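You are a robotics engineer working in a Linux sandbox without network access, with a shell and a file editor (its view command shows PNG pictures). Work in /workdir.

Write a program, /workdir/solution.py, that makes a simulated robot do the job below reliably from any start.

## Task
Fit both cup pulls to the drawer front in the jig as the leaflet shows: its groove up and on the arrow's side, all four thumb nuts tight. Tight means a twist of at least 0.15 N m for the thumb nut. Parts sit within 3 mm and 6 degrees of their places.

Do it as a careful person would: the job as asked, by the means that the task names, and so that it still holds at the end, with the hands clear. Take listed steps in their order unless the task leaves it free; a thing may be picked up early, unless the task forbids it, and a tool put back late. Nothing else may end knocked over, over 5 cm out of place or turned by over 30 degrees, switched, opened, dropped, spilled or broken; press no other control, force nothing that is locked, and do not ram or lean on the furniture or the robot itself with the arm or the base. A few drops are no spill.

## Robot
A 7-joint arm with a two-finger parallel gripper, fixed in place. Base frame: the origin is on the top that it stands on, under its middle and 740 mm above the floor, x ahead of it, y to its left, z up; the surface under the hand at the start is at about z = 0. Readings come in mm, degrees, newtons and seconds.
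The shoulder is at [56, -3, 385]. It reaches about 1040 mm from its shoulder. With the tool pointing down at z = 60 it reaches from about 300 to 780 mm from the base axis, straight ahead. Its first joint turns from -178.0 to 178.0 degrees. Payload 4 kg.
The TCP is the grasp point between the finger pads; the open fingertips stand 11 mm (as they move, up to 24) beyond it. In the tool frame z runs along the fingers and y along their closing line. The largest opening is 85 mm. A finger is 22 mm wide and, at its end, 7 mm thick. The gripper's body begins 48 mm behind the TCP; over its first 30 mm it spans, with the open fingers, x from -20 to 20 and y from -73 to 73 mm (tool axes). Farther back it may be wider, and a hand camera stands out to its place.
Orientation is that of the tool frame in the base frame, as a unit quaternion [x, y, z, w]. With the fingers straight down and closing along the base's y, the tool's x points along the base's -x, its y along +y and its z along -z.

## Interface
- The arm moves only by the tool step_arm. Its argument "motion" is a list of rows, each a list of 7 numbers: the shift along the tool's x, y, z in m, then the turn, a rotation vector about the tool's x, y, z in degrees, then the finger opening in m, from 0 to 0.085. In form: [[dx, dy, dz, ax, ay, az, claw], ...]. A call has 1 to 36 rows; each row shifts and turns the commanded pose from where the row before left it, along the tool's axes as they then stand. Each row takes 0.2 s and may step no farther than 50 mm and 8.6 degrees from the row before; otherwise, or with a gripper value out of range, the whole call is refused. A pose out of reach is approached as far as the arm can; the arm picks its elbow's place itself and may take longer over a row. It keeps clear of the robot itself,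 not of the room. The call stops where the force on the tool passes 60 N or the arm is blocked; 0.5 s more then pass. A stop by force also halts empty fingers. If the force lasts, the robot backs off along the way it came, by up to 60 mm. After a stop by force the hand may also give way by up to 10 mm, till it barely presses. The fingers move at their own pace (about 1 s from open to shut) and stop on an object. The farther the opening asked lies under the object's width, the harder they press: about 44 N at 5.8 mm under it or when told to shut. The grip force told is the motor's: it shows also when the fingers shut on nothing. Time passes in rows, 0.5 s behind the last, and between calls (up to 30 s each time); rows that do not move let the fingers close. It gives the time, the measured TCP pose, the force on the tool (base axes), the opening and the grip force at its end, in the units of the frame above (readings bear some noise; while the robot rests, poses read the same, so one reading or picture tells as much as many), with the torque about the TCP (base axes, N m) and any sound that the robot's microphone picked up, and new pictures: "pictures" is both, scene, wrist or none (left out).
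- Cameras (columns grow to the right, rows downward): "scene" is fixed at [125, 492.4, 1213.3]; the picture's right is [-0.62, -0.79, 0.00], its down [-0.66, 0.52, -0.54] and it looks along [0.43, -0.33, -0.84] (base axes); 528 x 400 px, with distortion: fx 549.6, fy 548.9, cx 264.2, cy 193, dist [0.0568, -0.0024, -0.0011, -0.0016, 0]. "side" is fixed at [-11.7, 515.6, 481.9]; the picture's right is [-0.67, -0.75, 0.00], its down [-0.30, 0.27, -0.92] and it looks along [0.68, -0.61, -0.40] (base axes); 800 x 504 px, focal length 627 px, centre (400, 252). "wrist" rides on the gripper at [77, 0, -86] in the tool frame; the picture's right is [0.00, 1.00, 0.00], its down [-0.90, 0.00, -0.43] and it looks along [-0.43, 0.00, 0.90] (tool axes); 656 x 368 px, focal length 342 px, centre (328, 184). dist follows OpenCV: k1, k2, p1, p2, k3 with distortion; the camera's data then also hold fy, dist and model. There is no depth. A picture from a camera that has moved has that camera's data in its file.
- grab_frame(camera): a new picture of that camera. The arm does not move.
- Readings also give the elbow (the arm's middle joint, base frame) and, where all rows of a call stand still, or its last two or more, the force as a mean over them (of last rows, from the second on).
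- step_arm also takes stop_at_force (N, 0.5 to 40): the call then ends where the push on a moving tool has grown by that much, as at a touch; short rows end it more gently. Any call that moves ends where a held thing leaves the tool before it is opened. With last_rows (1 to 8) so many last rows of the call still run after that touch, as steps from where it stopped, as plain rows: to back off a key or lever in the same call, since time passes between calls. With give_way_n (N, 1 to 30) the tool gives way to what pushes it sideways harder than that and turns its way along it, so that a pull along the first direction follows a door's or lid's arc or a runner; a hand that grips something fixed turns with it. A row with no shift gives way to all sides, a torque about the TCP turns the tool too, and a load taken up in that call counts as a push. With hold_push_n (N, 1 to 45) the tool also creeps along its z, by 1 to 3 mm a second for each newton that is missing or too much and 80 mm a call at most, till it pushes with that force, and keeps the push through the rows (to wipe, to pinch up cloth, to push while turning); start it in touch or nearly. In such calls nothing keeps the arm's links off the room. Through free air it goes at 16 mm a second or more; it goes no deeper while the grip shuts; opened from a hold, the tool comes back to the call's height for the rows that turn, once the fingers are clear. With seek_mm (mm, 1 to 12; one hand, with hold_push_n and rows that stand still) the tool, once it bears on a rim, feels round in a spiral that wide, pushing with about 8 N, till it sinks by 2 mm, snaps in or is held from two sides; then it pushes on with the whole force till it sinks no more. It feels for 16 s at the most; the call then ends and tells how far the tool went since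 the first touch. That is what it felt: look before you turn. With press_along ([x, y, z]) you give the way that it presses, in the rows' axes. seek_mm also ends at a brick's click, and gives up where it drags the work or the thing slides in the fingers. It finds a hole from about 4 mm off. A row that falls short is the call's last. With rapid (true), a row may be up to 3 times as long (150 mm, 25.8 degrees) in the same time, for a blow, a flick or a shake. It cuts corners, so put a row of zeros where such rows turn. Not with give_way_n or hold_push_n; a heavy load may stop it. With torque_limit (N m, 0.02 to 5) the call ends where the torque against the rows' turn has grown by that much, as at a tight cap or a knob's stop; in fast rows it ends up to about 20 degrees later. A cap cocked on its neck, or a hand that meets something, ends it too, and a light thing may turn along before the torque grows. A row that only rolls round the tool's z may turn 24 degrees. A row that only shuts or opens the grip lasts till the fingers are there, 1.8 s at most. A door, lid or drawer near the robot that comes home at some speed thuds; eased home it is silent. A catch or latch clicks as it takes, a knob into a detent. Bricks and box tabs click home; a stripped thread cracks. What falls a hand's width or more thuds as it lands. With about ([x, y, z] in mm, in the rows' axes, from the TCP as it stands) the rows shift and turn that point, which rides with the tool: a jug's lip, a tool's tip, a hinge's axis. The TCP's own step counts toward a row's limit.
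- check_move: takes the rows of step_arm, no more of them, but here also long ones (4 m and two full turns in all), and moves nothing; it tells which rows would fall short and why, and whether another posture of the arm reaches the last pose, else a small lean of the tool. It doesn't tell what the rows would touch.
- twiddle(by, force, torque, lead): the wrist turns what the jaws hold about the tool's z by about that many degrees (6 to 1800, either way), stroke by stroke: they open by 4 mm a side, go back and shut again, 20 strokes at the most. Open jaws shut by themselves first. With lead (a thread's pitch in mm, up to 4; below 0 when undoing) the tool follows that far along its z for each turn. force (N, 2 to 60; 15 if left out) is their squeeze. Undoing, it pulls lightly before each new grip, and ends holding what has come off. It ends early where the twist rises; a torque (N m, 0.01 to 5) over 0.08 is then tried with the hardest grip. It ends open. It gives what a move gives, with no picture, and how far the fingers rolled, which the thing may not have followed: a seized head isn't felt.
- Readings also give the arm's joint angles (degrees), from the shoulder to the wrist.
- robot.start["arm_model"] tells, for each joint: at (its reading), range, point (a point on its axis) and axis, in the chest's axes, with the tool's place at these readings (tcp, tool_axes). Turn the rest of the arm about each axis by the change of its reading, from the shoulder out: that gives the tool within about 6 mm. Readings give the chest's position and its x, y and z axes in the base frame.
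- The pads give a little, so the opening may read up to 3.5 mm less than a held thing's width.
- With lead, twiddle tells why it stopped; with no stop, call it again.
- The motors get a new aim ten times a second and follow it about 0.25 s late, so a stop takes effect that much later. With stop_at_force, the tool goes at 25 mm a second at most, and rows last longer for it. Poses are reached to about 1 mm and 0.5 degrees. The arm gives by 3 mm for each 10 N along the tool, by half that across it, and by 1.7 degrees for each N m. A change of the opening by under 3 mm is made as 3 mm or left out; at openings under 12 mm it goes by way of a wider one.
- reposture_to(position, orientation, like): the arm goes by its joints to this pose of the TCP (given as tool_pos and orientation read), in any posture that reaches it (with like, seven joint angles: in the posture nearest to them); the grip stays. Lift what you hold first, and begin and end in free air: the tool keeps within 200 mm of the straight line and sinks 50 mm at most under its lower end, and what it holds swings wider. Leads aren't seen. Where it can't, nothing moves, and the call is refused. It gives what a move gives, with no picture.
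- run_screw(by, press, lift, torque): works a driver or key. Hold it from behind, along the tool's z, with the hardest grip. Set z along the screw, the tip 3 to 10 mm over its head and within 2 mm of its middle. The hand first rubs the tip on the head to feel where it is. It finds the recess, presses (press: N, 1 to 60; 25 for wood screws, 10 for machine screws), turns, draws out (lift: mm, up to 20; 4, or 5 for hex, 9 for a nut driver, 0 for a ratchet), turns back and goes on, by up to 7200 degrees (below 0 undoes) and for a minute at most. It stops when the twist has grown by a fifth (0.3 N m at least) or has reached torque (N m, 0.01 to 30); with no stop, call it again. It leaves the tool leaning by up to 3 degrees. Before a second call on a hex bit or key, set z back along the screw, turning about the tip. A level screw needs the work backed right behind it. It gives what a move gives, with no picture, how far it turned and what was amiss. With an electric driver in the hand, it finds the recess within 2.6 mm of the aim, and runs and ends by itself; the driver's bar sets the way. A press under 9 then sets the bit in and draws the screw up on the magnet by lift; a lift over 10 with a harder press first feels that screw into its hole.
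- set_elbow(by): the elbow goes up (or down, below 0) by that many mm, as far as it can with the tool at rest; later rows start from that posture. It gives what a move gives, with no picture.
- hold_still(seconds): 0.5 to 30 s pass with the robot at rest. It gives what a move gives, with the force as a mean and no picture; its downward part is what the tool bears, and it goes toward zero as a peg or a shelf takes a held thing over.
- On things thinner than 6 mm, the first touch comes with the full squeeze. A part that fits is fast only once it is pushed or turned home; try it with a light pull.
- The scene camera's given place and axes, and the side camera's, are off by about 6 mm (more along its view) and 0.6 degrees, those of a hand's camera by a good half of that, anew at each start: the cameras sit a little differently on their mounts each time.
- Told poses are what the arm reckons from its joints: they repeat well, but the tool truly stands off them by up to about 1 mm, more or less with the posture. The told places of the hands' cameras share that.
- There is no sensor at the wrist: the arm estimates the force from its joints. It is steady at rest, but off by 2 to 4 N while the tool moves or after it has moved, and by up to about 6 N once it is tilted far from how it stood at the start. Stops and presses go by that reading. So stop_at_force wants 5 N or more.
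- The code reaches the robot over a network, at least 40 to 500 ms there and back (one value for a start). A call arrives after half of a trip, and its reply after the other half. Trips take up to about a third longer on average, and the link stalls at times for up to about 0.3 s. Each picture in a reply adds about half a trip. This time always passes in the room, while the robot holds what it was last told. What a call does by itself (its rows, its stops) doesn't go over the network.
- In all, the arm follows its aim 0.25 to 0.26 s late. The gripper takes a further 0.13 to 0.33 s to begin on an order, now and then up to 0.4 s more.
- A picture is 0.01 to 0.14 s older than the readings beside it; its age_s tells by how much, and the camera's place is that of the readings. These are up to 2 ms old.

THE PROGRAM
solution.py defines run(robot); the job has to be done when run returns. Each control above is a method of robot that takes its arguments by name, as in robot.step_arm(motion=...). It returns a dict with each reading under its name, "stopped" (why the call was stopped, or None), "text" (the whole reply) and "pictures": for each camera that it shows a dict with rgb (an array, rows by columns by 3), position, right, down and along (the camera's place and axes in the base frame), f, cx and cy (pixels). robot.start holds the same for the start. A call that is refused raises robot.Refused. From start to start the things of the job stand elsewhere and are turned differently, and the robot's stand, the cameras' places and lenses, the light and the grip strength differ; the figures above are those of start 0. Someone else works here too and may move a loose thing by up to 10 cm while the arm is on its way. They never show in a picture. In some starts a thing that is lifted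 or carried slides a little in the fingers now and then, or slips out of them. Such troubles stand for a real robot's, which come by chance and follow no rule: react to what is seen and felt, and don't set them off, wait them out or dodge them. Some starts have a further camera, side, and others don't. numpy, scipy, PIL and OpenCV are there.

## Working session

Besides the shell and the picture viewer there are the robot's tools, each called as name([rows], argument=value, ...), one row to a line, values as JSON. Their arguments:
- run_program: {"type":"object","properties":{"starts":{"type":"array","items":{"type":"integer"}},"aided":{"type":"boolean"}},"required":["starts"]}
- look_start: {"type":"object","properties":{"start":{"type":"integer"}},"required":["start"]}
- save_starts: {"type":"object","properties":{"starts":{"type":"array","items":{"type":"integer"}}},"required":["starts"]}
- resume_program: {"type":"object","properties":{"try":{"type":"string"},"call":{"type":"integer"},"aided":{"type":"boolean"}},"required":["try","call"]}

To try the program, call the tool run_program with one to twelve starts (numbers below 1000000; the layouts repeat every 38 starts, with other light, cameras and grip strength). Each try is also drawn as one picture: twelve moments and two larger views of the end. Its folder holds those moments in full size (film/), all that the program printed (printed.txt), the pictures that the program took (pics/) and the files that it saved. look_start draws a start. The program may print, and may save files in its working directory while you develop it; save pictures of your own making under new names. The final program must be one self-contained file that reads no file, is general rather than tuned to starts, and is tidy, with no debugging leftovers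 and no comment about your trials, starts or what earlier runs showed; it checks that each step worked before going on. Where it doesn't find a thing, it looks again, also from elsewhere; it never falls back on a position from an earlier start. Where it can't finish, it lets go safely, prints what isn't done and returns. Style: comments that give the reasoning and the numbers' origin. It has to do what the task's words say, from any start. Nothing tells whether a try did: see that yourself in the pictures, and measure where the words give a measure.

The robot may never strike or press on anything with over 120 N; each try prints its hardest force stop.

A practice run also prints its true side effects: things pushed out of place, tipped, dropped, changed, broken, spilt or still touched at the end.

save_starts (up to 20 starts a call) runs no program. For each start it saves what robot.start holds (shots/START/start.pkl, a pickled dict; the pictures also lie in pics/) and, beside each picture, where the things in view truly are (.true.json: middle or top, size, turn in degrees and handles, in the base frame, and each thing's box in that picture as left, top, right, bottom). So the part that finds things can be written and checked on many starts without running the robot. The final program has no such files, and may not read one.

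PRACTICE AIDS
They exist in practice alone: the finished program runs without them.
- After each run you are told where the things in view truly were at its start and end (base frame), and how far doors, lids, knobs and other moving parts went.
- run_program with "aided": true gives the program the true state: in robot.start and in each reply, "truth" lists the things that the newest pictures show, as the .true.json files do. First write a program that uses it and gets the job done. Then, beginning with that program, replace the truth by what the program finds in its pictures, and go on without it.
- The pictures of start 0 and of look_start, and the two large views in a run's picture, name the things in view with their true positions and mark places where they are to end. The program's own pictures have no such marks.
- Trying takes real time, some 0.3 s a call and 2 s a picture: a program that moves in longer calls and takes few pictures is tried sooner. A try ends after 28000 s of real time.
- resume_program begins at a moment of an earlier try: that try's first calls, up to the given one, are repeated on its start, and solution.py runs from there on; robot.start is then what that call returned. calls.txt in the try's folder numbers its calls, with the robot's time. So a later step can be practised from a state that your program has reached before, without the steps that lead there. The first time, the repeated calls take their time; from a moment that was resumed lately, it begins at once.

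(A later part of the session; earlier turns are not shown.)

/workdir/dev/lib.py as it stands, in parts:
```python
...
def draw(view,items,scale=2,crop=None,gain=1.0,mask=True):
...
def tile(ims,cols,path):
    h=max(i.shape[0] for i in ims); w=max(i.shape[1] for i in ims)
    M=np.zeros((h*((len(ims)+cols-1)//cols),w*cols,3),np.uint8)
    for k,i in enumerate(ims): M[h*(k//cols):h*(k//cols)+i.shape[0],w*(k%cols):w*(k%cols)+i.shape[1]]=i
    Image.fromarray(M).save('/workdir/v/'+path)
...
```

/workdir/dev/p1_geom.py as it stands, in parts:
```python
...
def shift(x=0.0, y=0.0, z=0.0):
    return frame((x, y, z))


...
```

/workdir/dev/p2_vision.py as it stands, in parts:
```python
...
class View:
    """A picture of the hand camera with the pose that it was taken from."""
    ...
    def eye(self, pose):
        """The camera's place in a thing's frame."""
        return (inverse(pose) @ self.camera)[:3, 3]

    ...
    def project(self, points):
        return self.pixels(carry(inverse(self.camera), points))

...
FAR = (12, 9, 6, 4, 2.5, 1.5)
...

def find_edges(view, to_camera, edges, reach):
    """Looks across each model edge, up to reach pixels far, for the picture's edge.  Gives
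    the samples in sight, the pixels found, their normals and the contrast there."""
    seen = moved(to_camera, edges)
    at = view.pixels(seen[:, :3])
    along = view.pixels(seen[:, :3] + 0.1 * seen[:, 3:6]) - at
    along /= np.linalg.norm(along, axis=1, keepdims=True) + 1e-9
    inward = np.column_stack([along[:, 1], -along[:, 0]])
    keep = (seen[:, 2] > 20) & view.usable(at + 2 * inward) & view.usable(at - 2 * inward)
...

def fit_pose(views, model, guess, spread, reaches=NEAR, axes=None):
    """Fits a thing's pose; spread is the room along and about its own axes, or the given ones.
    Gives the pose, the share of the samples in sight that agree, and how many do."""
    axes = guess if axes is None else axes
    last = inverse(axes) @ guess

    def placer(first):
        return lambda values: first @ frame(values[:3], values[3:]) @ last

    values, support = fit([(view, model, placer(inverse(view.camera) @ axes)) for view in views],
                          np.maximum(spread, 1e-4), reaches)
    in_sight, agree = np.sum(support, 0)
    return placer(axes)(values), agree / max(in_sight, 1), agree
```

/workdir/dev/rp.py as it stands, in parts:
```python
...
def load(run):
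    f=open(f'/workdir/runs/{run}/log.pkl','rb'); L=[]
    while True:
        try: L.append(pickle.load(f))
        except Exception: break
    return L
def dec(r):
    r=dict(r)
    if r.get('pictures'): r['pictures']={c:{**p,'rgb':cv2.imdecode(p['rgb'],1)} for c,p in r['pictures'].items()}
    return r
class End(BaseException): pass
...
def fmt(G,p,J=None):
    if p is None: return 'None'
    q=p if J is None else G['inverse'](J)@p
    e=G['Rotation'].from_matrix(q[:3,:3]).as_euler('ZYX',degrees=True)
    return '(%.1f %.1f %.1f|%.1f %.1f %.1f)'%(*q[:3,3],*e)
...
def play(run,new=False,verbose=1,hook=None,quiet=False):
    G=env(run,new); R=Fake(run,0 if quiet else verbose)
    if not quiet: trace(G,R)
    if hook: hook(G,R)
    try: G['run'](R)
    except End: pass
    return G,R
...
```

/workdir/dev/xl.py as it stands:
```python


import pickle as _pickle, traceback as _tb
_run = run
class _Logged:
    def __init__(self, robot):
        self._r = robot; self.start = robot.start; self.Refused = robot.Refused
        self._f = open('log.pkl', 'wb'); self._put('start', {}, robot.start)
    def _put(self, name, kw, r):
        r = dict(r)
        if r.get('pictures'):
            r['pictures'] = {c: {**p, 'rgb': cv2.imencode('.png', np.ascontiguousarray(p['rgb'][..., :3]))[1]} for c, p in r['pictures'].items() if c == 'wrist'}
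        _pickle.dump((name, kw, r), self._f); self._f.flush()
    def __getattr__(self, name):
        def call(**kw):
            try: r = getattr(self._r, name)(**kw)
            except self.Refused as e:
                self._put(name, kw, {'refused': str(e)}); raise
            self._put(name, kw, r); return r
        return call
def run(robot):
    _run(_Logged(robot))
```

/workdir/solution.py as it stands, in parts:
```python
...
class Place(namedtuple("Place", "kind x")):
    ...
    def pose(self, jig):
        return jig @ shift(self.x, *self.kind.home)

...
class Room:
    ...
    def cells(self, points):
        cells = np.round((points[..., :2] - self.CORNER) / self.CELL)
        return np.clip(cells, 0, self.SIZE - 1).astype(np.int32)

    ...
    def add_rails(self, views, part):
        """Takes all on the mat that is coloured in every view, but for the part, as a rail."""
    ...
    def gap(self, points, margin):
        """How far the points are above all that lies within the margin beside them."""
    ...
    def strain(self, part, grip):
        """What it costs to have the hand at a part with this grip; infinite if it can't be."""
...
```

```bash
cd /workdir/dev; time python rp.py 017_start1 2>&1 | cut -c1-250
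```

```text
#9 jig (650.1 10.1 0.5|0.0 0.0 -0.0) mount (2.6 0.7 1.8|0.2 -0.3 -0.0) [1.  0.9 1.1]
  pull [[265, -50, 40], [266, 65, 37]]
  drawer front [[0, -103, 34]]
  washer [[-236, -16, 16], [-235, -70, 20], [-295, -15, 19], [-295, -70, 20], [101, -10, 7], [145, -283, 10]]
  thumb nut [[-292, 113, 28], [-292, 54, 28], [-250, 128, 28], [-234, 55, 24]]
#15 measure pull (915.6 -40.1 39.2|-0.2 -1.3 1.6) true [915. -40.  41.] y-180.0 t0
#19  took lean 27 roll -2 w 42.1 cost 0 off (-0.7 -0.0 0.1|0.0 0.0 0.0)
#21  hold (0.0 0.2 1.2|0.0 -0.7 0.3)
   #22 step_arm {'stop_at_force': 6.0} [764.7 123.3  45. ] w 42.1 F [-0.5 -1.3  2. ]  stopped in row 12: the force on the tool changed by as much as was asked; the commanded pose now lies on the row's line, as far along as the tool got
#27 measure pull (767.7 105.3 30.5|-4.2 -3.9 27.2) true [768. 104.  32.] y176.0 t28
#31  took lean 27 roll -79 w 68.4 cost 40 off (-0.2 0.0 0.4|0.0 0.0 0.0)
#33  hold (-1.2 0.2 1.1|-0.3 1.3 0.4)
#33  seat (-0.1 0.1 0.0|0.0 0.0 -0.0)
   #38 step_arm {'stop_at_force': 6.0} [725.7   6.2  74.8] w 68.4 F [-1.  -2.2  3. ]  stopped in row 6: the force on the tool changed by as much as was asked; the commanded pose now lies on the row's line, as far along as the tool got
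#38  in (0.8 0.0 0.6|0.2 -0.1 0.2)
#43  inspect (0.5 -0.4 0.7|0.1 0.6 2.5) true [725.  10.  57.] y-180.0 t0
#45 measure pull (914.7 74.8 38.5|0.2 0.2 1.2) true [915.  75.  41.] y180.0 t0
#49  took lean 30 roll 5 w 42.1 cost 0 off (-0.4 0.0 1.0|0.0 0.0 0.0)
#51  hold (-0.5 0.2 0.3|0.3 2.6 -0.1)
#51  seat (0.2 0.1 -0.0|-0.0 0.0 -0.0)
   #54 step_arm {'stop_at_force': 6.0} [571.6  10.4  65.4] w 41.6 F [ 0.  -3.6 -1.3]  stopped in row 5: the force on the tool changed by as much as was asked; the commanded pose now lies on the row's line, as far along as the tool got
   #55 step_arm {'hold_push_n': 6.0, 'seek_mm': 3} [569.6   9.6  60.5] w 41.6 F [ 0.3 -3.5  2.2]  stopped in row 3: it sank and bears again, or is held from two sides; the commanded pose is now the measured one
#55  in (-1.2 -0.6 0.4|-0.2 -2.0 1.0)
#60  inspect (0.5 -1.1 0.8|-0.3 1.3 3.2) true [574.   9.  57.] y180.0 t0
#62 measure drawer front (650.3 -92.9 35.7|-0.0 -0.1 -0.7) true [650. -93.  27.] y-180.0 t0
#66  took lean 1 roll -9 w 58.0 cost 0 off (0.5 0.0 0.6|0.0 0.0 0.0)
#68  hold (-0.1 0.2 0.6|0.1 -0.2 -0.1)
#68  seat (0.5 -0.7 0.0|0.2 -0.0 0.0)
   #71 step_arm {'stop_at_force': 6.0} [652.2  11.2  75.6] w 58.0 F [-0.1 -2.3  0. ]  stopped in row 21: the force on the tool changed by as much as was asked; the commanded pose now lies on the row's line, as far along as the tool got
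#71  in (1.5 -0.2 1.1|0.4 -0.1 -0.1)
#76  inspect (0.9 -0.2 0.4|0.4 0.2 -1.0) true [651.  11.  63.] y-180.0 t0
#78 measure washer None 
#81 measure washer None 
#82 measure washer None 
#83 measure washer None 
#85 measure washer None 
#87 measure washer None 
#88 measure washer None 
#90 measure washer None 
#90 measure washer None 
#92 measure washer (414.9 -5.0 19.8|-0.0 -0.0 -0.1) true [415.  -5.  19.] y-180.0 t0
#96  took lean 0 roll -1 w 17.9 cost 0 off (-0.3 -0.0 -0.2|0.0 0.0 0.0)
#98  hold (0.1 0.0 -0.1|0.0 -0.3 -0.0)
#98  seat (0.9 0.6 0.0|-0.0 -0.0 0.0)
   #103 step_arm {'stop_at_force': 6.0} [757.5   5.6 106.6] w 17.9 F [-0.5 -2.1  0.9]  stopped in row 6: the force on the tool changed by as much as was asked; the commanded pose now lies on the row's line, as far along as the tool got
   #104 step_arm {'hold_push_n': 6.0, 'seek_mm': 3} [757.3   5.8  95.4] w 17.9 F [-0.2 -2.   1.7]  stopped in row 3: it sank and bears again, or is held from two sides; the commanded pose is now the measured one
#104  in (0.5 0.6 3.3|-0.4 0.1 0.1)
#109  inspect (0.5 -0.7 0.5|-0.1 0.3 -0.0) true [758.   5.  72.] y-179.0 t0
#111 measure washer (415.3 -60.0 20.4|0.0 -0.0 -0.1) true [415. -60.  19.] y-180.0 t0
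#115  took lean 0 roll -10 w 17.9 cost 0 off (0.4 -0.0 0.0|0.0 0.0 0.0)
#117  hold (0.1 0.0 -0.2|0.0 -0.4 -0.0)
#117  seat (0.9 -1.2 0.0|-0.0 -0.0 0.0)
#122  in (1.2 -1.2 4.3|-30.3 -0.3 -0.1)
#127  inspect (0.7 -1.6 1.2|0.0 0.1 -0.1) true [693.   4.  72.] y149.0 t0
#129 measure washer (355.4 -5.0 21.0|0.0 0.1 -0.2) true [355.  -5.  19.] y-180.0 t0
#133  took lean 0 roll -1 w 17.9 cost 15 off (-0.3 0.0 0.0|0.0 0.0 0.0)
#135  hold (-0.2 0.0 -0.4|0.0 0.3 -0.0)
#135  seat (0.3 -1.7 -0.0|-0.0 -0.0 0.0)
#140  in (-0.1 -1.6 4.6|-45.2 0.2 0.0)
#145  inspect (-0.6 -1.1 0.3|-0.0 0.5 0.0) true [607.   4.  72.] y136.0 t0
#147 measure washer (355.3 -60.1 20.6|-0.0 -0.2 -0.2) true [355. -60.  19.] y-180.0 t0
#151  took lean 0 roll -11 w 17.9 cost 0 off (0.3 -0.0 0.3|0.0 0.0 0.0)
#153  hold (-0.0 0.0 0.1|0.0 0.0 -0.0)
#153  seat (0.3 -1.9 -0.0|-0.0 -0.0 0.0)
#157  in (0.4 -2.1 5.0|-45.0 0.0 0.1)
#162  inspect (-0.2 -2.3 0.5|-0.1 0.2 -0.1) true [543.   3.  72.] y135.0 t0
#164 measure thumb nut (415.4 65.3 22.6|-0.1 0.3 0.1) true [415.  65.  16.] y-180.0 t0
#168  took lean 0 roll -4 w 21.3 cost 0 off (0.3 -0.0 -0.6|0.0 0.0 0.0)
#170  hold (0.1 0.0 0.3|-0.0 -0.2 -0.0)
#170  seat (0.9 0.6 0.0|-0.0 -0.0 0.0)
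   #175 step_arm {'stop_at_force': 6.0} [759.    6.  114.1] w 21.3 F [ 0.3 -0.6  2.9]  stopped in row 6: the force on the tool changed by as much as was asked; the commanded pose now lies on the row's line, as far along as the tool got
   #176 step_arm {'hold_push_n': 6.0, 'seek_mm': 3} [757.2   4.8 106.9] w 21.3 F [ 0.  -2.   2.9]  stopped in row 3: it sank and bears again, or is held from two sides; the commanded pose is now the measured one
#176  in (-0.3 -0.4 5.6|-0.0 0.3 0.2)
#181  inspect (-0.5 -0.6 5.3|0.2 0.2 0.2) true [757.   5.  85.] y165.0 t0
   #184 twiddle {'by': 1800, 'lead': 0.8, 'torque': 0.28} [756.8   4.3 104.1] w 32.5 F [-0.2  0.6  1.7] 890.0 
   #185 twiddle {'by': np.float64(1317.7899038503488), 'lead': 0.8, 'torque': 0.28} [757.3   5.3 102.2] w 32.5 F [ 2.1 -2.3  0.6] 900.0 
#189  inspect (0.5 -0.6 0.8|0.1 -0.3 -0.9) true [757.   5.  81.] y176.0 t0
Setback: the thumb nut at +107 mm along the jig hasn't come tight (None).
   #192 step_arm {'stop_at_force': 6.0} [774.    5.7 111. ] w 32.8 F [-0.7 -1.3  2.8]  stopped in row 4: the force on the tool changed by as much as was asked; the commanded pose now lies on the row's line, as far along as the tool got
Setback: a move was stopped (stopped in row 4: the force on the tool changed by as much as was asked; the commanded pose now lies on the row's line, as far along as the tool got).
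   #196 twiddle {'by': np.float64(1097.679667377334), 'lead': 0.8, 'torque': 0.28} [756.7   5.  102.6] w 32.5 F [ 1.9 -1.7  3.1] 389.0 the twist at the wrist rose to the torque asked for
#200  inspect (0.3 -0.4 1.6|0.1 0.6 0.3) true [757.   5.  81.] y139.0 t2
#202 measure thumb nut (398.0 141.1 22.7|0.2 -0.1 -0.8) true [398. 141.  16.] y-94.0 t0
#206  took lean 0 roll -8 w 22.1 cost 0 off (0.5 -0.0 -0.2|0.0 0.0 0.0)
#208  hold (-0.2 0.0 -0.3|-0.0 0.4 -0.0)
#208  seat (1.1 -0.4 0.0|-0.0 -0.0 0.0)
   #211 step_arm {'stop_at_force': 6.0} [695.3   5.3 109.6] w 22.1 F [0.8 0.4 1.8]  stopped in row 7: the force on the tool changed by as much as was asked; the commanded pose now lies on the row's line, as far along as the tool got
#211  in (1.5 0.1 9.2|-0.0 -0.1 -0.1)
#216  inspect (0.9 0.1 8.2|0.0 0.5 -0.1) true [694.   5.  88.] y-125.0 t2
   #219 twiddle {'by': 1800, 'lead': 0.8, 'torque': 0.28} [695.    5.4 110.7] w 33.5 F [-0.5 -1.   1.1] 910.0 
   #220 twiddle {'by': 1800, 'lead': 0.8, 'torque': 0.28} [695.4   7.5 114.7] w 0.0 F [-0.7 -0.6  2.9] 350.0 the grip shut on nothing
#224  inspect (1.6 -2.0 3.2|0.0 0.4 0.8) true [695.   4.  84.] y43.0 t5
Setback: the thumb nut at +43 mm along the jig hasn't come tight (the grip shut on nothing).
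   #228 twiddle {'by': 1800, 'lead': 0.8, 'torque': 0.28} [695.    4.5 107.1] w 32.5 F [ 0.3 -2.1  1.1] 860.0 it turns too hard, or the strokes slip, at about 0.26 N m
#232  inspect (2.0 -1.2 0.7|0.1 0.1 1.4) true [695.   4.  82.] y-142.0 t5
Setback: the thumb nut at +43 mm along the jig hasn't come tight (it turns too hard, or the strokes slip, at about 0.26 N m).
   #235 step_arm {'stop_at_force': 6.0} [708.3  -3.5 112. ] w 33.5 F [-0.5 -1.3  2.8]  stopped in row 4: the force on the tool changed by as much as was asked; the commanded pose now lies on the row's line, as far along as the tool got
Setback: a move was stopped (stopped in row 4: the force on the tool changed by as much as was asked; the commanded pose now lies on the row's line, as far along as the tool got).
   #239 twiddle {'by': np.float64(1033.162940363366), 'lead': 0.8, 'torque': 0.28} [695.4   4.5 100.7] w 33.3 F [-0.4 -3.2  2.6] 2.0 the twist at the wrist rose to the torque asked for
#243  inspect (0.9 -1.2 1.3|-0.0 0.7 0.7) true [694.   4.  82.] y-149.0 t5
#245 measure thumb nut (354.8 64.9 22.5|-0.1 0.5 0.7) true [355.  65.  16.] y180.0 t0
#249  took lean 0 roll -3 w 21.3 cost 0 off (0.1 -0.0 0.4|0.0 0.0 0.0)
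#251  hold (0.0 0.0 0.5|-0.0 -0.1 -0.0)
#251  seat (0.9 -0.6 0.0|-0.0 -0.0 0.0)
   #256 step_arm {'stop_at_force': 6.0} [608.3   4.9 105.7] w 21.3 F [-0.9 -1.2  0.9]  stopped in row 8: the force on the tool changed by as much as was asked; the commanded pose now lies on the row's line, as far along as the tool got
#256  in (1.1 -0.3 5.2|-0.0 -0.3 -0.1)
#261  inspect (1.3 -0.5 5.9|0.1 0.6 0.3) true [608.   5.  85.] y165.0 t0
   #264 twiddle {'by': 1800, 'lead': 0.8, 'torque': 0.28} [601.5   6.7 103.9] w 0.0 F [-1.6  1.7  1.2] 200.0 the grip shut on nothing
#268  inspect None 
Setback: the thumb nut at -43 mm along the jig isn't on its stud.
Traceback (most recent call last):
  File "/workdir/dev/rp.py", line 69, in <module>
    play(sys.argv[1],'new' in sys.argv,2 if 'v' in sys.argv else 1)
    ~~~~^^^^^^^^^^^^^^^^^^^^^^^^^^^^^^^^^^^^^^^^^^^^^^^^^^^^^^^^^^^
  File "/workdir/dev/rp.py", line 65, in play
    try: G['run'](R)
         ~~~~~~~~^^^
  File "sol", line 1477, in run
  File "sol", line 1466, in work
  File "sol", line 1454, in persist
  File "sol", line 1414, in tighten
KeyError: Place(kind=<Nut object at 0x7fdd624b52b0>, x=-43.0)
real	0m47.604s
user	0m47.619s
sys	0m0.699s
```

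View /workdir/runs/017_start1/film.png

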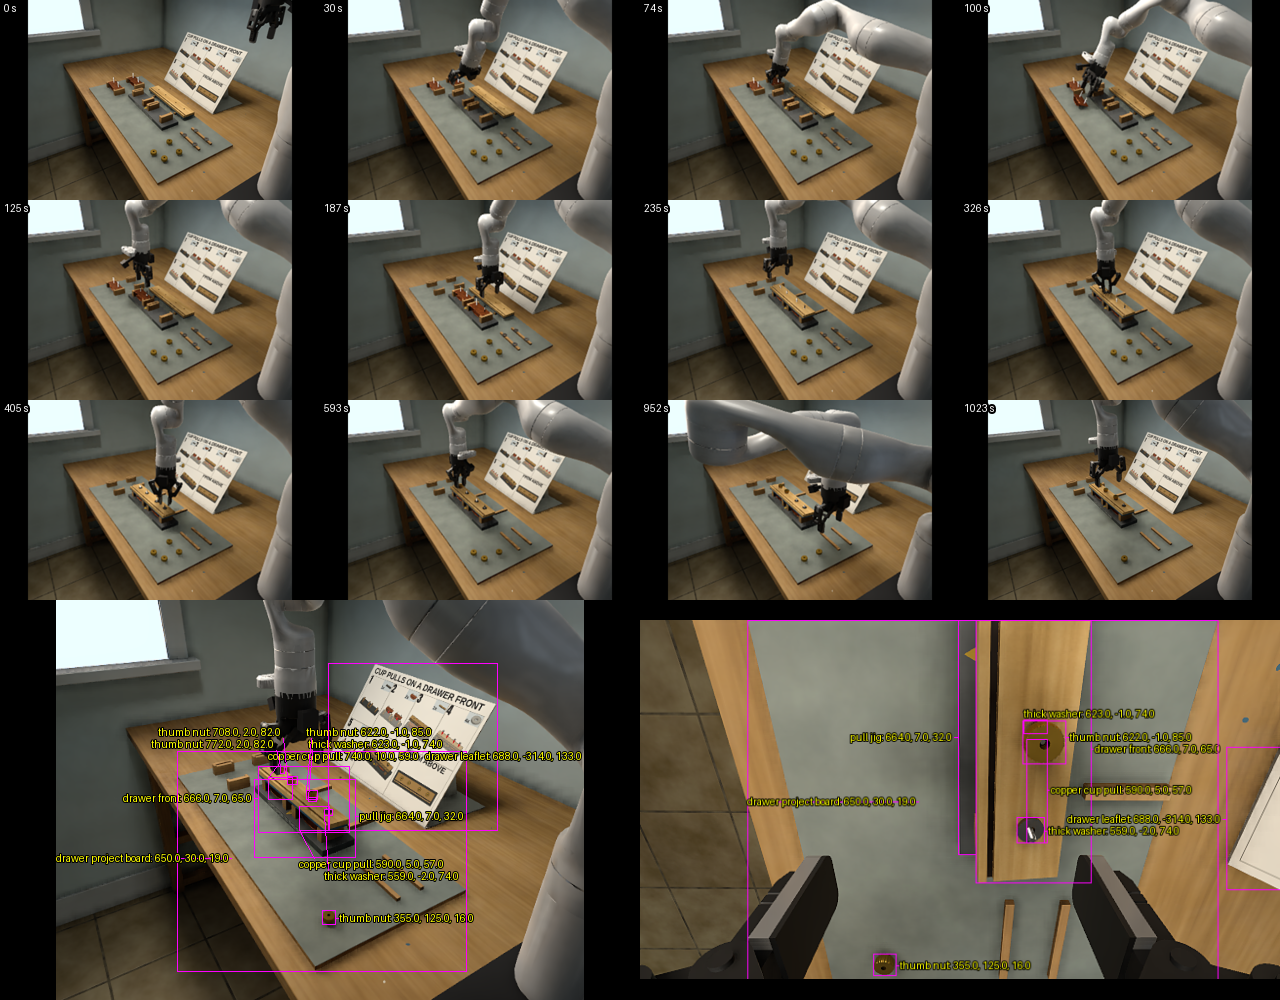

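```bash
cd /workdir/dev; cat > jl.py <<'E'
import sys
from rp import *
L=load(sys.argv[1]); a,b=int(sys.argv[2]),int(sys.argv[3]); st=int(sys.argv[4]) if len(sys.argv)>4 else 1
for i in range(a,min(b,len(L)),st):
    n,k,r=L[i]
    if 'tool_pos' not in r: print(i,n,r); continue
    print(i,n[:5],len(k.get('motion',[])),'t%.0f'%r['time'],np.array(r['tool_pos']),'q',np.round(r['joint angles']).astype(int),'w',r['grip_width'],r.get('strokes',''),r.get('fingers rolled',''),(r.get('stopped') or '')[:30])
E
python jl.py 017_start1 2 176 7; python jl.py 017_start1 180 200;  python jl.py 017_start1 260 266; python - <<'E'
from rp import *
L=load('017_start1'); print(L[184][2]['text'][-200:]); print(L[2][2].keys()); print(L[0][2]['arm_model'])
E
```

```text
2 repos 0 t9 [600.2   0.1 379.8] q [-1 17 -1 97  0 41  0] w 85.3   
9 step_ 6 t30 [726.3  10.9 126.7] q [  0  51  -1  98 -19  -4  19] w 85.3   
16 step_ 7 t68 [894.1 -41.3  81.5] q [  0  77  14  36 -24  43  14] w 56.4   
23 step_ 2 t86 [764.7 123.3  45. ] q [ 30  68  27  72 -17  21  -7] w 55.9   
30 step_ 2 t106 [766.2  92.2  45.2] q [-13  80 -29  44   1  56  94] w 68.4   
37 step_ 3 t117 [724.6   6.2  80.8] q [ -4  69 -13  51  15  61  81] w 68.4   
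44 step_ 8 t134 [875.5  32.3 172.4] q [ 2 72  2 28 -3 60  4] w 85.3   
51 step_ 19 t154 [571.3  10.7  86.6] q [  2  48   1 124   0 -22  -1] w 42.1   
58 step_ 1 t171 [549.5   9.4 132.7] q [  0  40  -1 128   1 -17  -1] w 55.9   
65 step_ 2 t192 [650.8 -92.6  39.5] q [-10  63  -1  72   2  44   7] w 58.0   
72 step_ 2 t207 [651.3  11.5  75.7] q [ 0 59 -1 74  1 46 -1] w 74.4   
79 step_ 1 t223 [697.9  22.3 123.3] q [ 2 61  0 60  0 60 -4] w 85.3   
86 step_ 8 t245 [653.4 -50.4 132.5] q [-5 54 -1 72  0 53  4] w 85.3   
93 step_ 6 t264 [415.   -4.6  55.7] q [ -2  46   0 124   0   9   0] w 27.3   
100 step_ 3 t279 [758.5   5.6 112.2] q [ 0 71  0 37 -1 72  0] w 17.9   
107 step_ 1 t291 [757.    5.4 133.9] q [ 0 70  1 37 -1 74  0] w 26.8   
114 step_ 2 t310 [415.7 -60.3  39. ] q [-10  49  -1 123   3   8   8] w 17.9   
121 step_ 3 t324 [694.1   3.9 111.9] q [  4  61   9  62  -8  57 -26] w 17.9   
128 step_ 14 t339 [343.5 -43.2 114.9] q [ -9  34   0 137   1   9   7] w 85.3   
135 step_ 16 t356 [606.3   4.7 135. ] q [  9  49  15  85 -15  48 -34] w 17.9   
142 step_ 3 t368 [607.5   3.1 114.5] q [  8  52  14  85 -16  46 -33] w 26.8   
149 step_ 6 t386 [355.7 -59.9  38.9] q [-12  49   0 134   0  -3  12] w 27.3   
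156 step_ 3 t399 [543.7   2.8 112.2] q [ 10  46  15  99 -18  37 -30] w 17.9   
163 step_ 8 t414 [411.9  25.8 119.5] q [  4  36   1 124  -2  19   9] w 85.3   
170 step_ 18 t432 [757.2   4.5 139.5] q [ 1 69  4 36 -4 74  1] w 21.3   
180 step_ 6 t450 [746.  -33.5 187.2] q [-2 65  4 38 -4 78  5] w 85.3   
181 step_ 8 t453 [746.1  46.7 187.3] q [ 5 65  4 37 -4 78 -2] w 85.3   
182 step_ 6 t455 [756.7   4.8 127.8] q [ 2 70  4 37 -4 73  1] w 33.3   
183 step_ 6 t457 [757.5   4.3 105.5] q [ 1 72  4 37 -4 72  1] w 33.3   
184 twidd 0 t521 [756.8   4.3 104.1] q [   8   73   29   38  -29   73 -160] w 32.5 6 890.0 
185 twidd 0 t593 [757.3   5.3 102.2] q [   9   73   29   39  -28   73 -161] w 32.5 6 900.0 
186 step_ 3 t594 [757.3   5.8 123. ] q [   9   71   29   38  -28   75 -161] w 32.5   
187 step_ 1 t596 [756.9   4.7 139.4] q [   8   70   29   38  -27   76 -161] w 32.5   
188 step_ 28 t598 [755.9   0.7 143.5] q [  17   80   78   38  -73   90 -175] w 85.3   
189 step_ 16 t600 [754.3  -0.1 143.2] q [  18   84   92   39  -87   96 -175] w 85.3   
190 step_ 11 t603 [778.    1.1 151.5] q [  13   83   91   27  -87   96 -101] w 85.3   
191 step_ 30 t610 [774.4   8.8 111. ] q [ 13  86  91  27 -89  94  96] w 33.3   
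192 step_ 10 t611 [774.    5.7 111. ] q [ 13  86  92  28 -90  94  88] w 32.8   stopped in row 4: the force on
193 step_ 2 t613 [774.5   4.9 169.6] q [ 12  82  92  24 -88  98  86] w 32.8   
194 step_ 14 t616 [758.3   4.9 122.7] q [ 18  85  91  38 -88  94  21] w 32.8   
195 step_ 6 t618 [756.8   4.7 101. ] q [ 18  87  90  39 -88  92  21] w 32.5   
196 twidd 0 t661 [756.7   5.  102.6] q [ 10  74  36  37 -35  76  13] w 32.5 5 389.0 the twist at the wrist rose to
197 step_ 3 t663 [756.6   5.  125.2] q [  9  73  36  36 -35  78  13] w 32.5   
198 step_ 1 t664 [756.6   5.1 135.9] q [  9  72  36  36 -34  79  13] w 32.5   
199 step_ 6 t666 [747.1 -33.7 181.7] q [  7  67  36  38 -33  81  15] w 84.8   
260 step_ 6 t984 [597.8 -33.8 186.8] q [ 34  76  94  86 -77  95  54] w 84.8   
261 step_ 8 t987 [597.3  46.7 187.3] q [ 42  77  94  86 -77  95  45] w 84.8   
262 step_ 6 t989 [608.7   4.4 127.9] q [ 37  82  90  86 -82  91  49] w 32.8   
263 step_ 6 t991 [608.8   4.8 105.8] q [ 37  83  89  86 -83  89  49] w 32.8   
264 twidd 0 t1015 [601.5   6.7 103.9] q [ 31  65  59  88 -60  64  22] w 0.0 2 200.0 the grip shut on nothing
265 step_ 3 t1016 [601.7   6.4 126.1] q [ 31  63  60  87 -58  65  21] w 0.0   
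, 72.7, 28.8, 38.4, -28.7, 73.2, -159.6]
elbow: [460.1, 51.0, 507.0]
chest position: [-0.1, 0.0, 384.7]
chest axes: [[1.0, 0.0, 0.0], [0.0, 1.0, 0.0], [0.0, 0.0, 1.0]]
fingers rolled: 890.0
strokes: 6
dict_keys(['stopped', 'text', 'time', 'tool_pos', 'orientation', 'contact_force', 'torque', 'grip_width', 'gripper_force', 'joint angles', 'elbow', 'chest position', 'chest axes', 'truth', 'pictures'])
{'at': [-32.84, 16.72, 11.13, 95.66, -3.43, 67.9, -135.16], 'range': [[-175.0, 175.0], [-126.0, 126.0], [-175.0, 175.0], [2.0, 145.0], [-175.0, 175.0], [-117.0, 117.0], [-175.0, 175.0]], 'point': [[60.0, 0.0, -128.3], [57.1, -4.5, 0.0], [104.5, -42.7, 201.5], [159.7, -70.9, 402.6], [301.2, -202.4, 324.0], [371.0, -271.5, 284.3], [371.2, -271.5, 116.8]], 'axis': [[0.0, 0.0, 1.0], [0.5423, 0.8402, 0.0], [-0.2417, 0.156, -0.9577], [0.6874, 0.7241, -0.0556], [-0.6576, 0.6531, 0.3754], [0.7047, 0.7096, -0.0001], [-0.0005, 0.0007, 1.0]], 'slides': [False, False, False, False, False, False, False], 'tcp': [371.3, -271.6, -25.2], 'tool_axes': [[-1.0, -0.0007, -0.0005], [-0.0007, 1.0, -0.0007], [0.0005, -0.0007, -1.0]]}
```

```bash
cd /workdir/runs; stat -c '%y %n' 017_start1/solution.py 017_start1/log.pkl 017_start1/film.png ../dev/xl.py | cut -c12-19,36-; ls -l --time-style=full-iso 017_start1/pics/*.png | awk '{print substr($7,1,8),$9}' | sed 's/017_start1.pics.//' | awk 'NR%10==1' | tr '\n' ' '; ls 017_start1/pics/*.png | wc -l; for d in 007_*; do echo -n "$d "; stat -c '%y' $d/pics/* | sort | sed -n '1p;$p' | cut -c12-19 | tr '\n' ' '; echo; done
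```

```text
17:06:16 017_start1/solution.py
17:17:04 017_start1/log.pkl
00:00:00 017_start1/film.png
17:05:35 ../dev/xl.py
00:00:00 000_scene.png 00:00:00 014_wrist.png 00:00:00 041_wrist.png 00:00:00 084_wrist.png 00:00:00 109_wrist.png 00:00:00 123_wrist.png 00:00:00 162_wrist.png 00:00:00 199_wrist.png 00:00:00 231_wrist.png 00:00:00 260_wrist.png 00:00:00 290_wrist.png 110
007_start0 00:00:00 00:00:00 
007_start1 00:00:00 00:00:00 
007_start11 00:00:00 00:00:00 
007_start14 00:00:00 00:00:00 
007_start19 00:00:00 00:00:00 
007_start3 00:00:00 00:00:00 
007_start31 00:00:00 00:00:00 
007_start38 00:00:00 00:00:00 
007_start4 00:00:00 00:00:00 
007_start6 00:00:00 00:00:00 
007_start69 00:00:00 00:00:00 
007_start8 00:00:00 00:00:00 
```

```bash
cd /workdir/runs; for d in 007_*; do echo -n "$d "; stat -c '%y' $d/solution.py $d/log.pkl | cut -c12-19 | tr '\n' ' '; echo; done; cd ../dev; cat > h1.py <<'E'
from rp import *
ims=[]
def hook(G,R):
    f=G['Job'].choose_grip
    def g(self,kind,pose,views,place):
        room=self.bench.room(without=pose); room.add_rails(views,G['carry'](pose,kind.points))
        home=place.pose(self.bench.jig)
        if kind.name=='pull' and R.i<16:
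            for gr in kind.grips[:60]:
                a=room.strain(pose,gr)
                if a<1e9: print(round(a),gr.cost,room.strain(home,gr),G['lean_of'](home@gr.pose),[round(room.gap(G['carry'](home@gr.pose,G['hand_points'](w)),2),1) for w in (42,56)])
        if kind.name!='drawer front' and len(ims)<6:
            c=room.cells(np.array([[250,-200],[1050,220]]))
            ims.append(cv2.applyColorMap(np.uint8(np.clip(room.height[c[0,1]:c[1,1],c[0,0]:c[1,0]][::-1]*3,0,255)),cv2.COLORMAP_TURBO)[...,::-1])
        if len(ims)==6: raise End()
        return f(self,kind,pose,views,place)
    G['Job'].choose_grip=g
    f2=G['Bench'].scan
    def g2(self,kind,view):
        o=f2(self,kind,view)
        if kind.name=='washer': print(R.i,'scan',[np.round((G['inverse'](self.jig)@q)[:3,3]).astype(int).tolist() for q in o])
        return o
    G['Bench'].scan=g2
play('017_start1',hook=hook,quiet=True)
from lib import tile
tile([cv2.resize(i,None,fx=2,fy=2,interpolation=0) for i in ims],2,'a.png')
E
python h1.py
```

```text
007_start0 16:05:34 16:05:52 
007_start1 16:05:11 16:05:31 
007_start11 16:05:23 16:05:43 
007_start14 16:05:37 16:05:53 
007_start19 16:05:24 16:05:43 
007_start3 16:05:11 16:05:31 
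007_start31 16:05:36 16:05:53 
007_start38 16:05:24 16:05:44 
007_start4 16:05:11 16:05:30 
007_start6 16:05:22 16:05:40 
007_start69 16:05:37 16:05:53 
007_start8 16:05:11 16:05:29 
10 scan [[145, -283, 10]]
11 scan [[101, -10, 7]]
12 scan [[-235, -70, 20], [-295, -70, 20], [-295, -14, 20], [-235, -15, 19], [-176, -7, 74]]
13 scan [[-236, -16, 16], [-235, -70, 20], [-295, -15, 19], [-295, -70, 20]]
27 0 inf 24.983651992152772 [np.float64(-2.0), np.float64(0.2)]
32 0 inf 29.983651905596332 [np.float64(-2.3), np.float64(-0.2)]
37 0 inf 34.983651841833506 [np.float64(-2.5), np.float64(-0.5)]
77 scan [[58, -30, 19], [25, -29, 7]]
80 scan [[110, -26, 21], [-107, -32, 18], [79, -38, 74]]
82 scan [[145, 27, 7], [-59, -32, 7]]
83 scan []
84 scan [[-235, -70, 19], [-235, -15, 19], [-248, -69, 19], [5, -22, 9], [-71, -38, 8]]
86 scan [[-1, -30, 19], [-176, -30, 5]]
88 scan [[-56, -26, 20], [-170, -24, 10], [-93, -20, 8], [-52, -42, 74]]
90 scan [[-236, -70, 19], [-235, -15, 20], [-295, -70, 20], [-296, -15, 20]]
90 scan []
91 scan [[-235, -15, 19], [-295, -15, 20], [-236, -71, 16], [-295, -70, 20]]
110 scan [[-235, -70, 19], [-295, -70, 20]]
128 scan [[-296, -15, 18], [-295, -70, 19]]
```

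View /workdir/v/a.png

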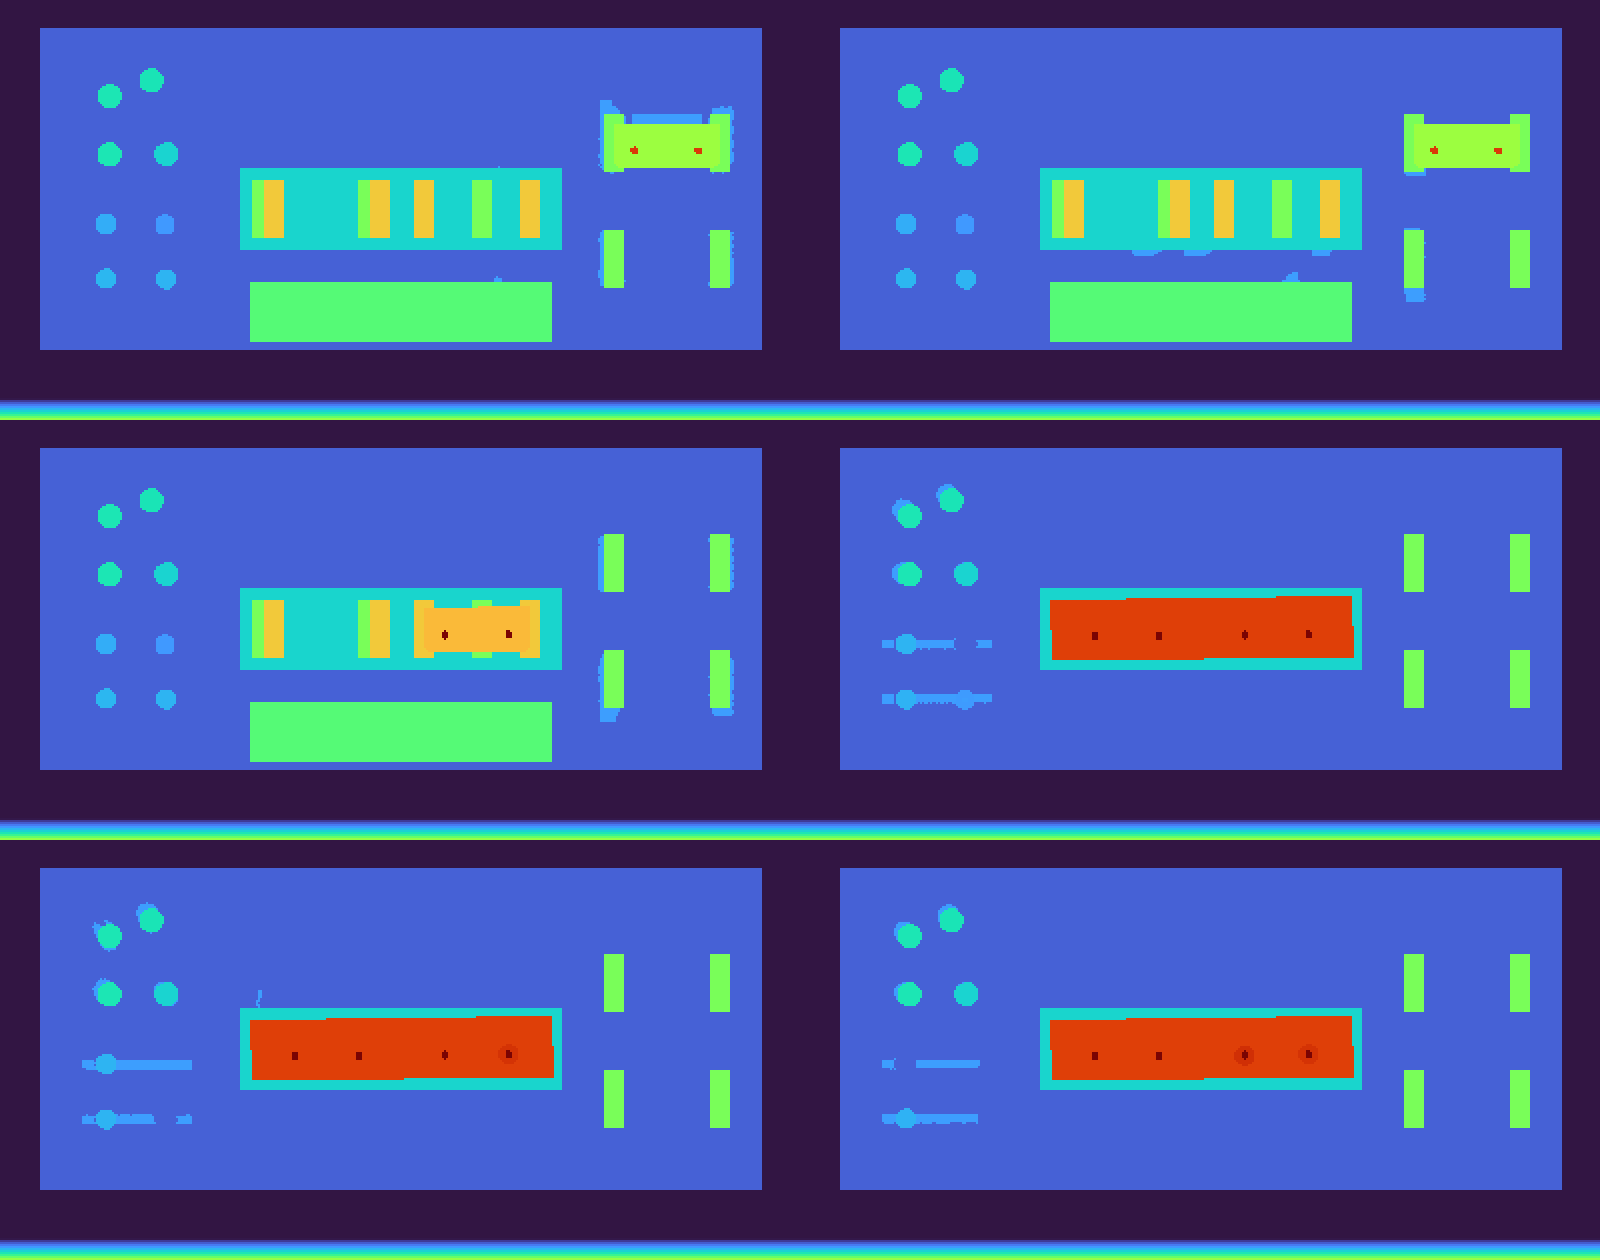

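```bash
cd /workdir/dev; cat > h2.py <<'E'
from rp import *
from lib import draw,tile
ims=[]
def hook(G,R):
    f2=G['Bench'].scan
    def g2(self,kind,view):
        o=f2(self,kind,view)
        if kind.name=='washer' and R.i in (11,77,80,88):
            ims.append(draw(view,[(p,kind.edges) for p in o],scale=1.5))
        if kind.name=='washer':
            for p in o:
                q,sh,c=G['fit_pose']([view],kind.edges,p,(.1,.1,.1,0,0,0),(1.5,))
                e,at,n,con=G['find_edges'](view,G['inverse'](view.camera)@p,kind.edges(view.eye(p)),1.5)
                print(R.i,np.round((G['inverse'](self.jig)@p)[:3,3]),round(sh,2),c,np.percentile(con,[10,25,50]).round(2).tolist())
        if R.i>90: raise End()
        return o
    G['Bench'].scan=g2
play('017_start1',hook=hook,quiet=True)
tile(ims,2,'b.png')
E
python h2.py
```

```text
10 [ 145. -283.   10.] 0.57 27 [0.01, 0.04, 0.09]
11 [101. -10.   7.] 0.52 28 [0.0, 0.03, 0.05]
12 [-235.  -70.   20.] 0.7 38 [0.05, 0.09, 0.18]
12 [-295.  -70.   20.] 0.78 42 [0.04, 0.09, 0.16]
12 [-295.  -14.   20.] 0.72 39 [0.04, 0.07, 0.14]
12 [-235.  -15.   19.] 0.72 39 [0.04, 0.06, 0.11]
12 [-176.   -7.   74.] 0.54 29 [0.0, 0.03, 0.07]
13 [-236.  -16.   16.] 0.96 52 [0.09, 0.15, 0.21]
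13 [-235.  -70.   20.] 0.85 46 [0.09, 0.12, 0.16]
13 [-295.  -15.   19.] 0.7 38 [0.05, 0.09, 0.16]
13 [-295.  -70.   20.] 0.87 47 [0.08, 0.14, 0.19]
77 [ 58. -30.  19.] 0.54 29 [0.0, 0.04, 0.08]
77 [ 25. -29.   7.] 0.59 32 [0.0, 0.04, 0.09]
80 [110. -26.  21.] 0.59 32 [0.04, 0.08, 0.1]
80 [-107.  -32.   18.] 0.52 28 [0.01, 0.06, 0.1]
80 [ 79. -38.  74.] 0.46 25 [0.0, 0.04, 0.09]
82 [145.  27.   7.] 0.52 28 [0.0, 0.01, 0.06]
82 [-59. -32.   7.] 0.56 30 [0.0, 0.04, 0.12]
84 [-235.  -70.   19.] 0.87 47 [0.11, 0.17, 0.25]
84 [-235.  -15.   19.] 0.93 50 [0.08, 0.23, 0.28]
84 [-248.  -69.   19.] 0.56 19 [0.02, 0.04, 0.13]
84 [  5. -22.   9.] 0.54 29 [0.0, 0.04, 0.1]
84 [-71. -38.   8.] 0.5 27 [0.0, 0.03, 0.08]
86 [ -1. -30.  19.] 0.57 31 [0.0, 0.03, 0.08]
86 [-176.  -30.    5.] 0.54 29 [0.02, 0.05, 0.25]
88 [-56. -26.  20.] 0.56 30 [0.01, 0.06, 0.09]
88 [-170.  -24.   10.] 0.52 28 [0.0, 0.03, 0.11]
88 [-93. -20.   8.] 0.56 30 [0.0, 0.05, 0.09]
88 [-52. -42.  74.] 0.5 27 [0.0, 0.03, 0.06]
90 [-236.  -70.   19.] 0.85 46 [0.07, 0.11, 0.17]
90 [-235.  -15.   20.] 0.87 47 [0.11, 0.21, 0.3]
90 [-295.  -70.   20.] 0.76 35 [0.1, 0.13, 0.17]
90 [-296.  -15.   20.] 0.76 32 [0.1, 0.21, 0.27]
91 [-235.  -15.   19.] 0.81 44 [0.15, 0.2, 0.43]
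91 [-295.  -15.   20.] 0.87 47 [0.15, 0.18, 0.26]
91 [-236.  -71.   16.] 1.0 54 [0.08, 0.15, 0.27]
91 [-295.  -70.   20.] 0.72 39 [0.02, 0.09, 0.25]
```

View /workdir/v/b.png

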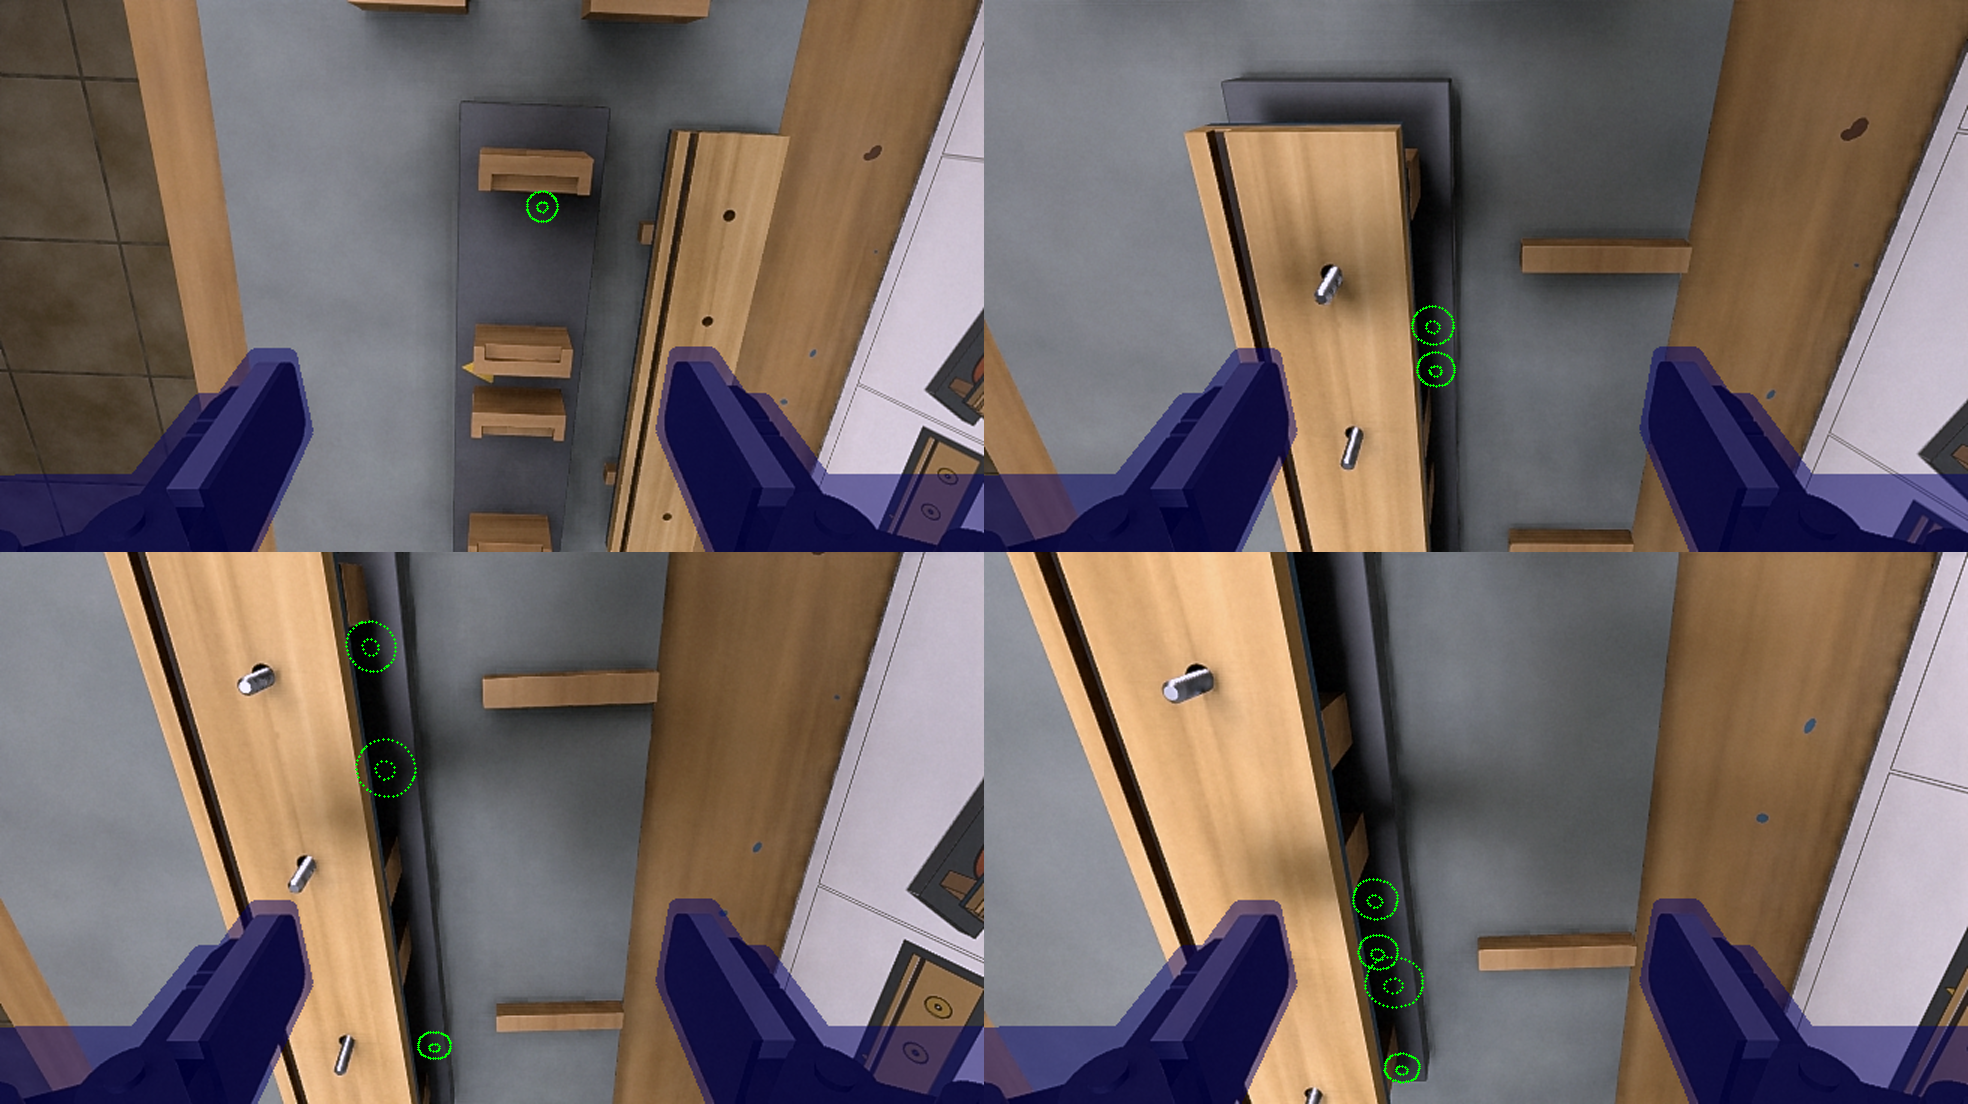

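```bash
cd /workdir/dev; cat > gv.py <<'E'
"""collect the calibrated views of a run: dict call -> reply, plus mount/balance/jig"""
from rp import *
import lib
from lib import View
def get(run):
    import os
    p=f'/workdir/runs/{run}/cal.pkl'
    if not os.path.exists(p):
        out={}
        def hook(G,R):
            f=G['Bench'].calibrate
            def g(s,*a):
                f(s,*a); out.update(mount=s.mount,balance=s.balance,jig=s.jig); raise End()
            G['Bench'].calibrate=g
        play(run,hook=hook,quiet=True); pickle.dump(out,open(p,'wb'))
    C=pickle.load(open(p,'rb')); L=load(run)
    return (lambda i: View(dec(L[i][2]),C['mount'],C['balance'])),C['jig'],L
E
cat > h3.py <<'E'
from gv import *
from lib import *
V,J,L=get('017_start1'); ims=[]
for (a,b),g in (((59,60),J@shift(-75,0,54)),((44,45),J@shift(265,65,38))):
    vs=[V(a),V(b)]
    p,sh,c=fit_pose(vs,pull_edges,g,(2,2,0,0,0,2),FAR); print(fmt(globals(),p,g),sh,c)
    for v in vs:
        u=v.project(p[:3,3]); ims.append(draw(v,[(p,pull_edges)],scale=4,crop=(max(u[0]-60,0),max(u[1]-110,0),u[0]+60,u[1]+100),gain=1.3))
tile(ims,4,'a.png')
E
python h3.py
```

```text
(-1.1 -0.6 -0.0|-0.7 -0.0 -0.0) 0.5969162995594713 271
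(-0.4 -0.3 0.0|0.2 0.0 0.0) 0.7597402597402597 351
```

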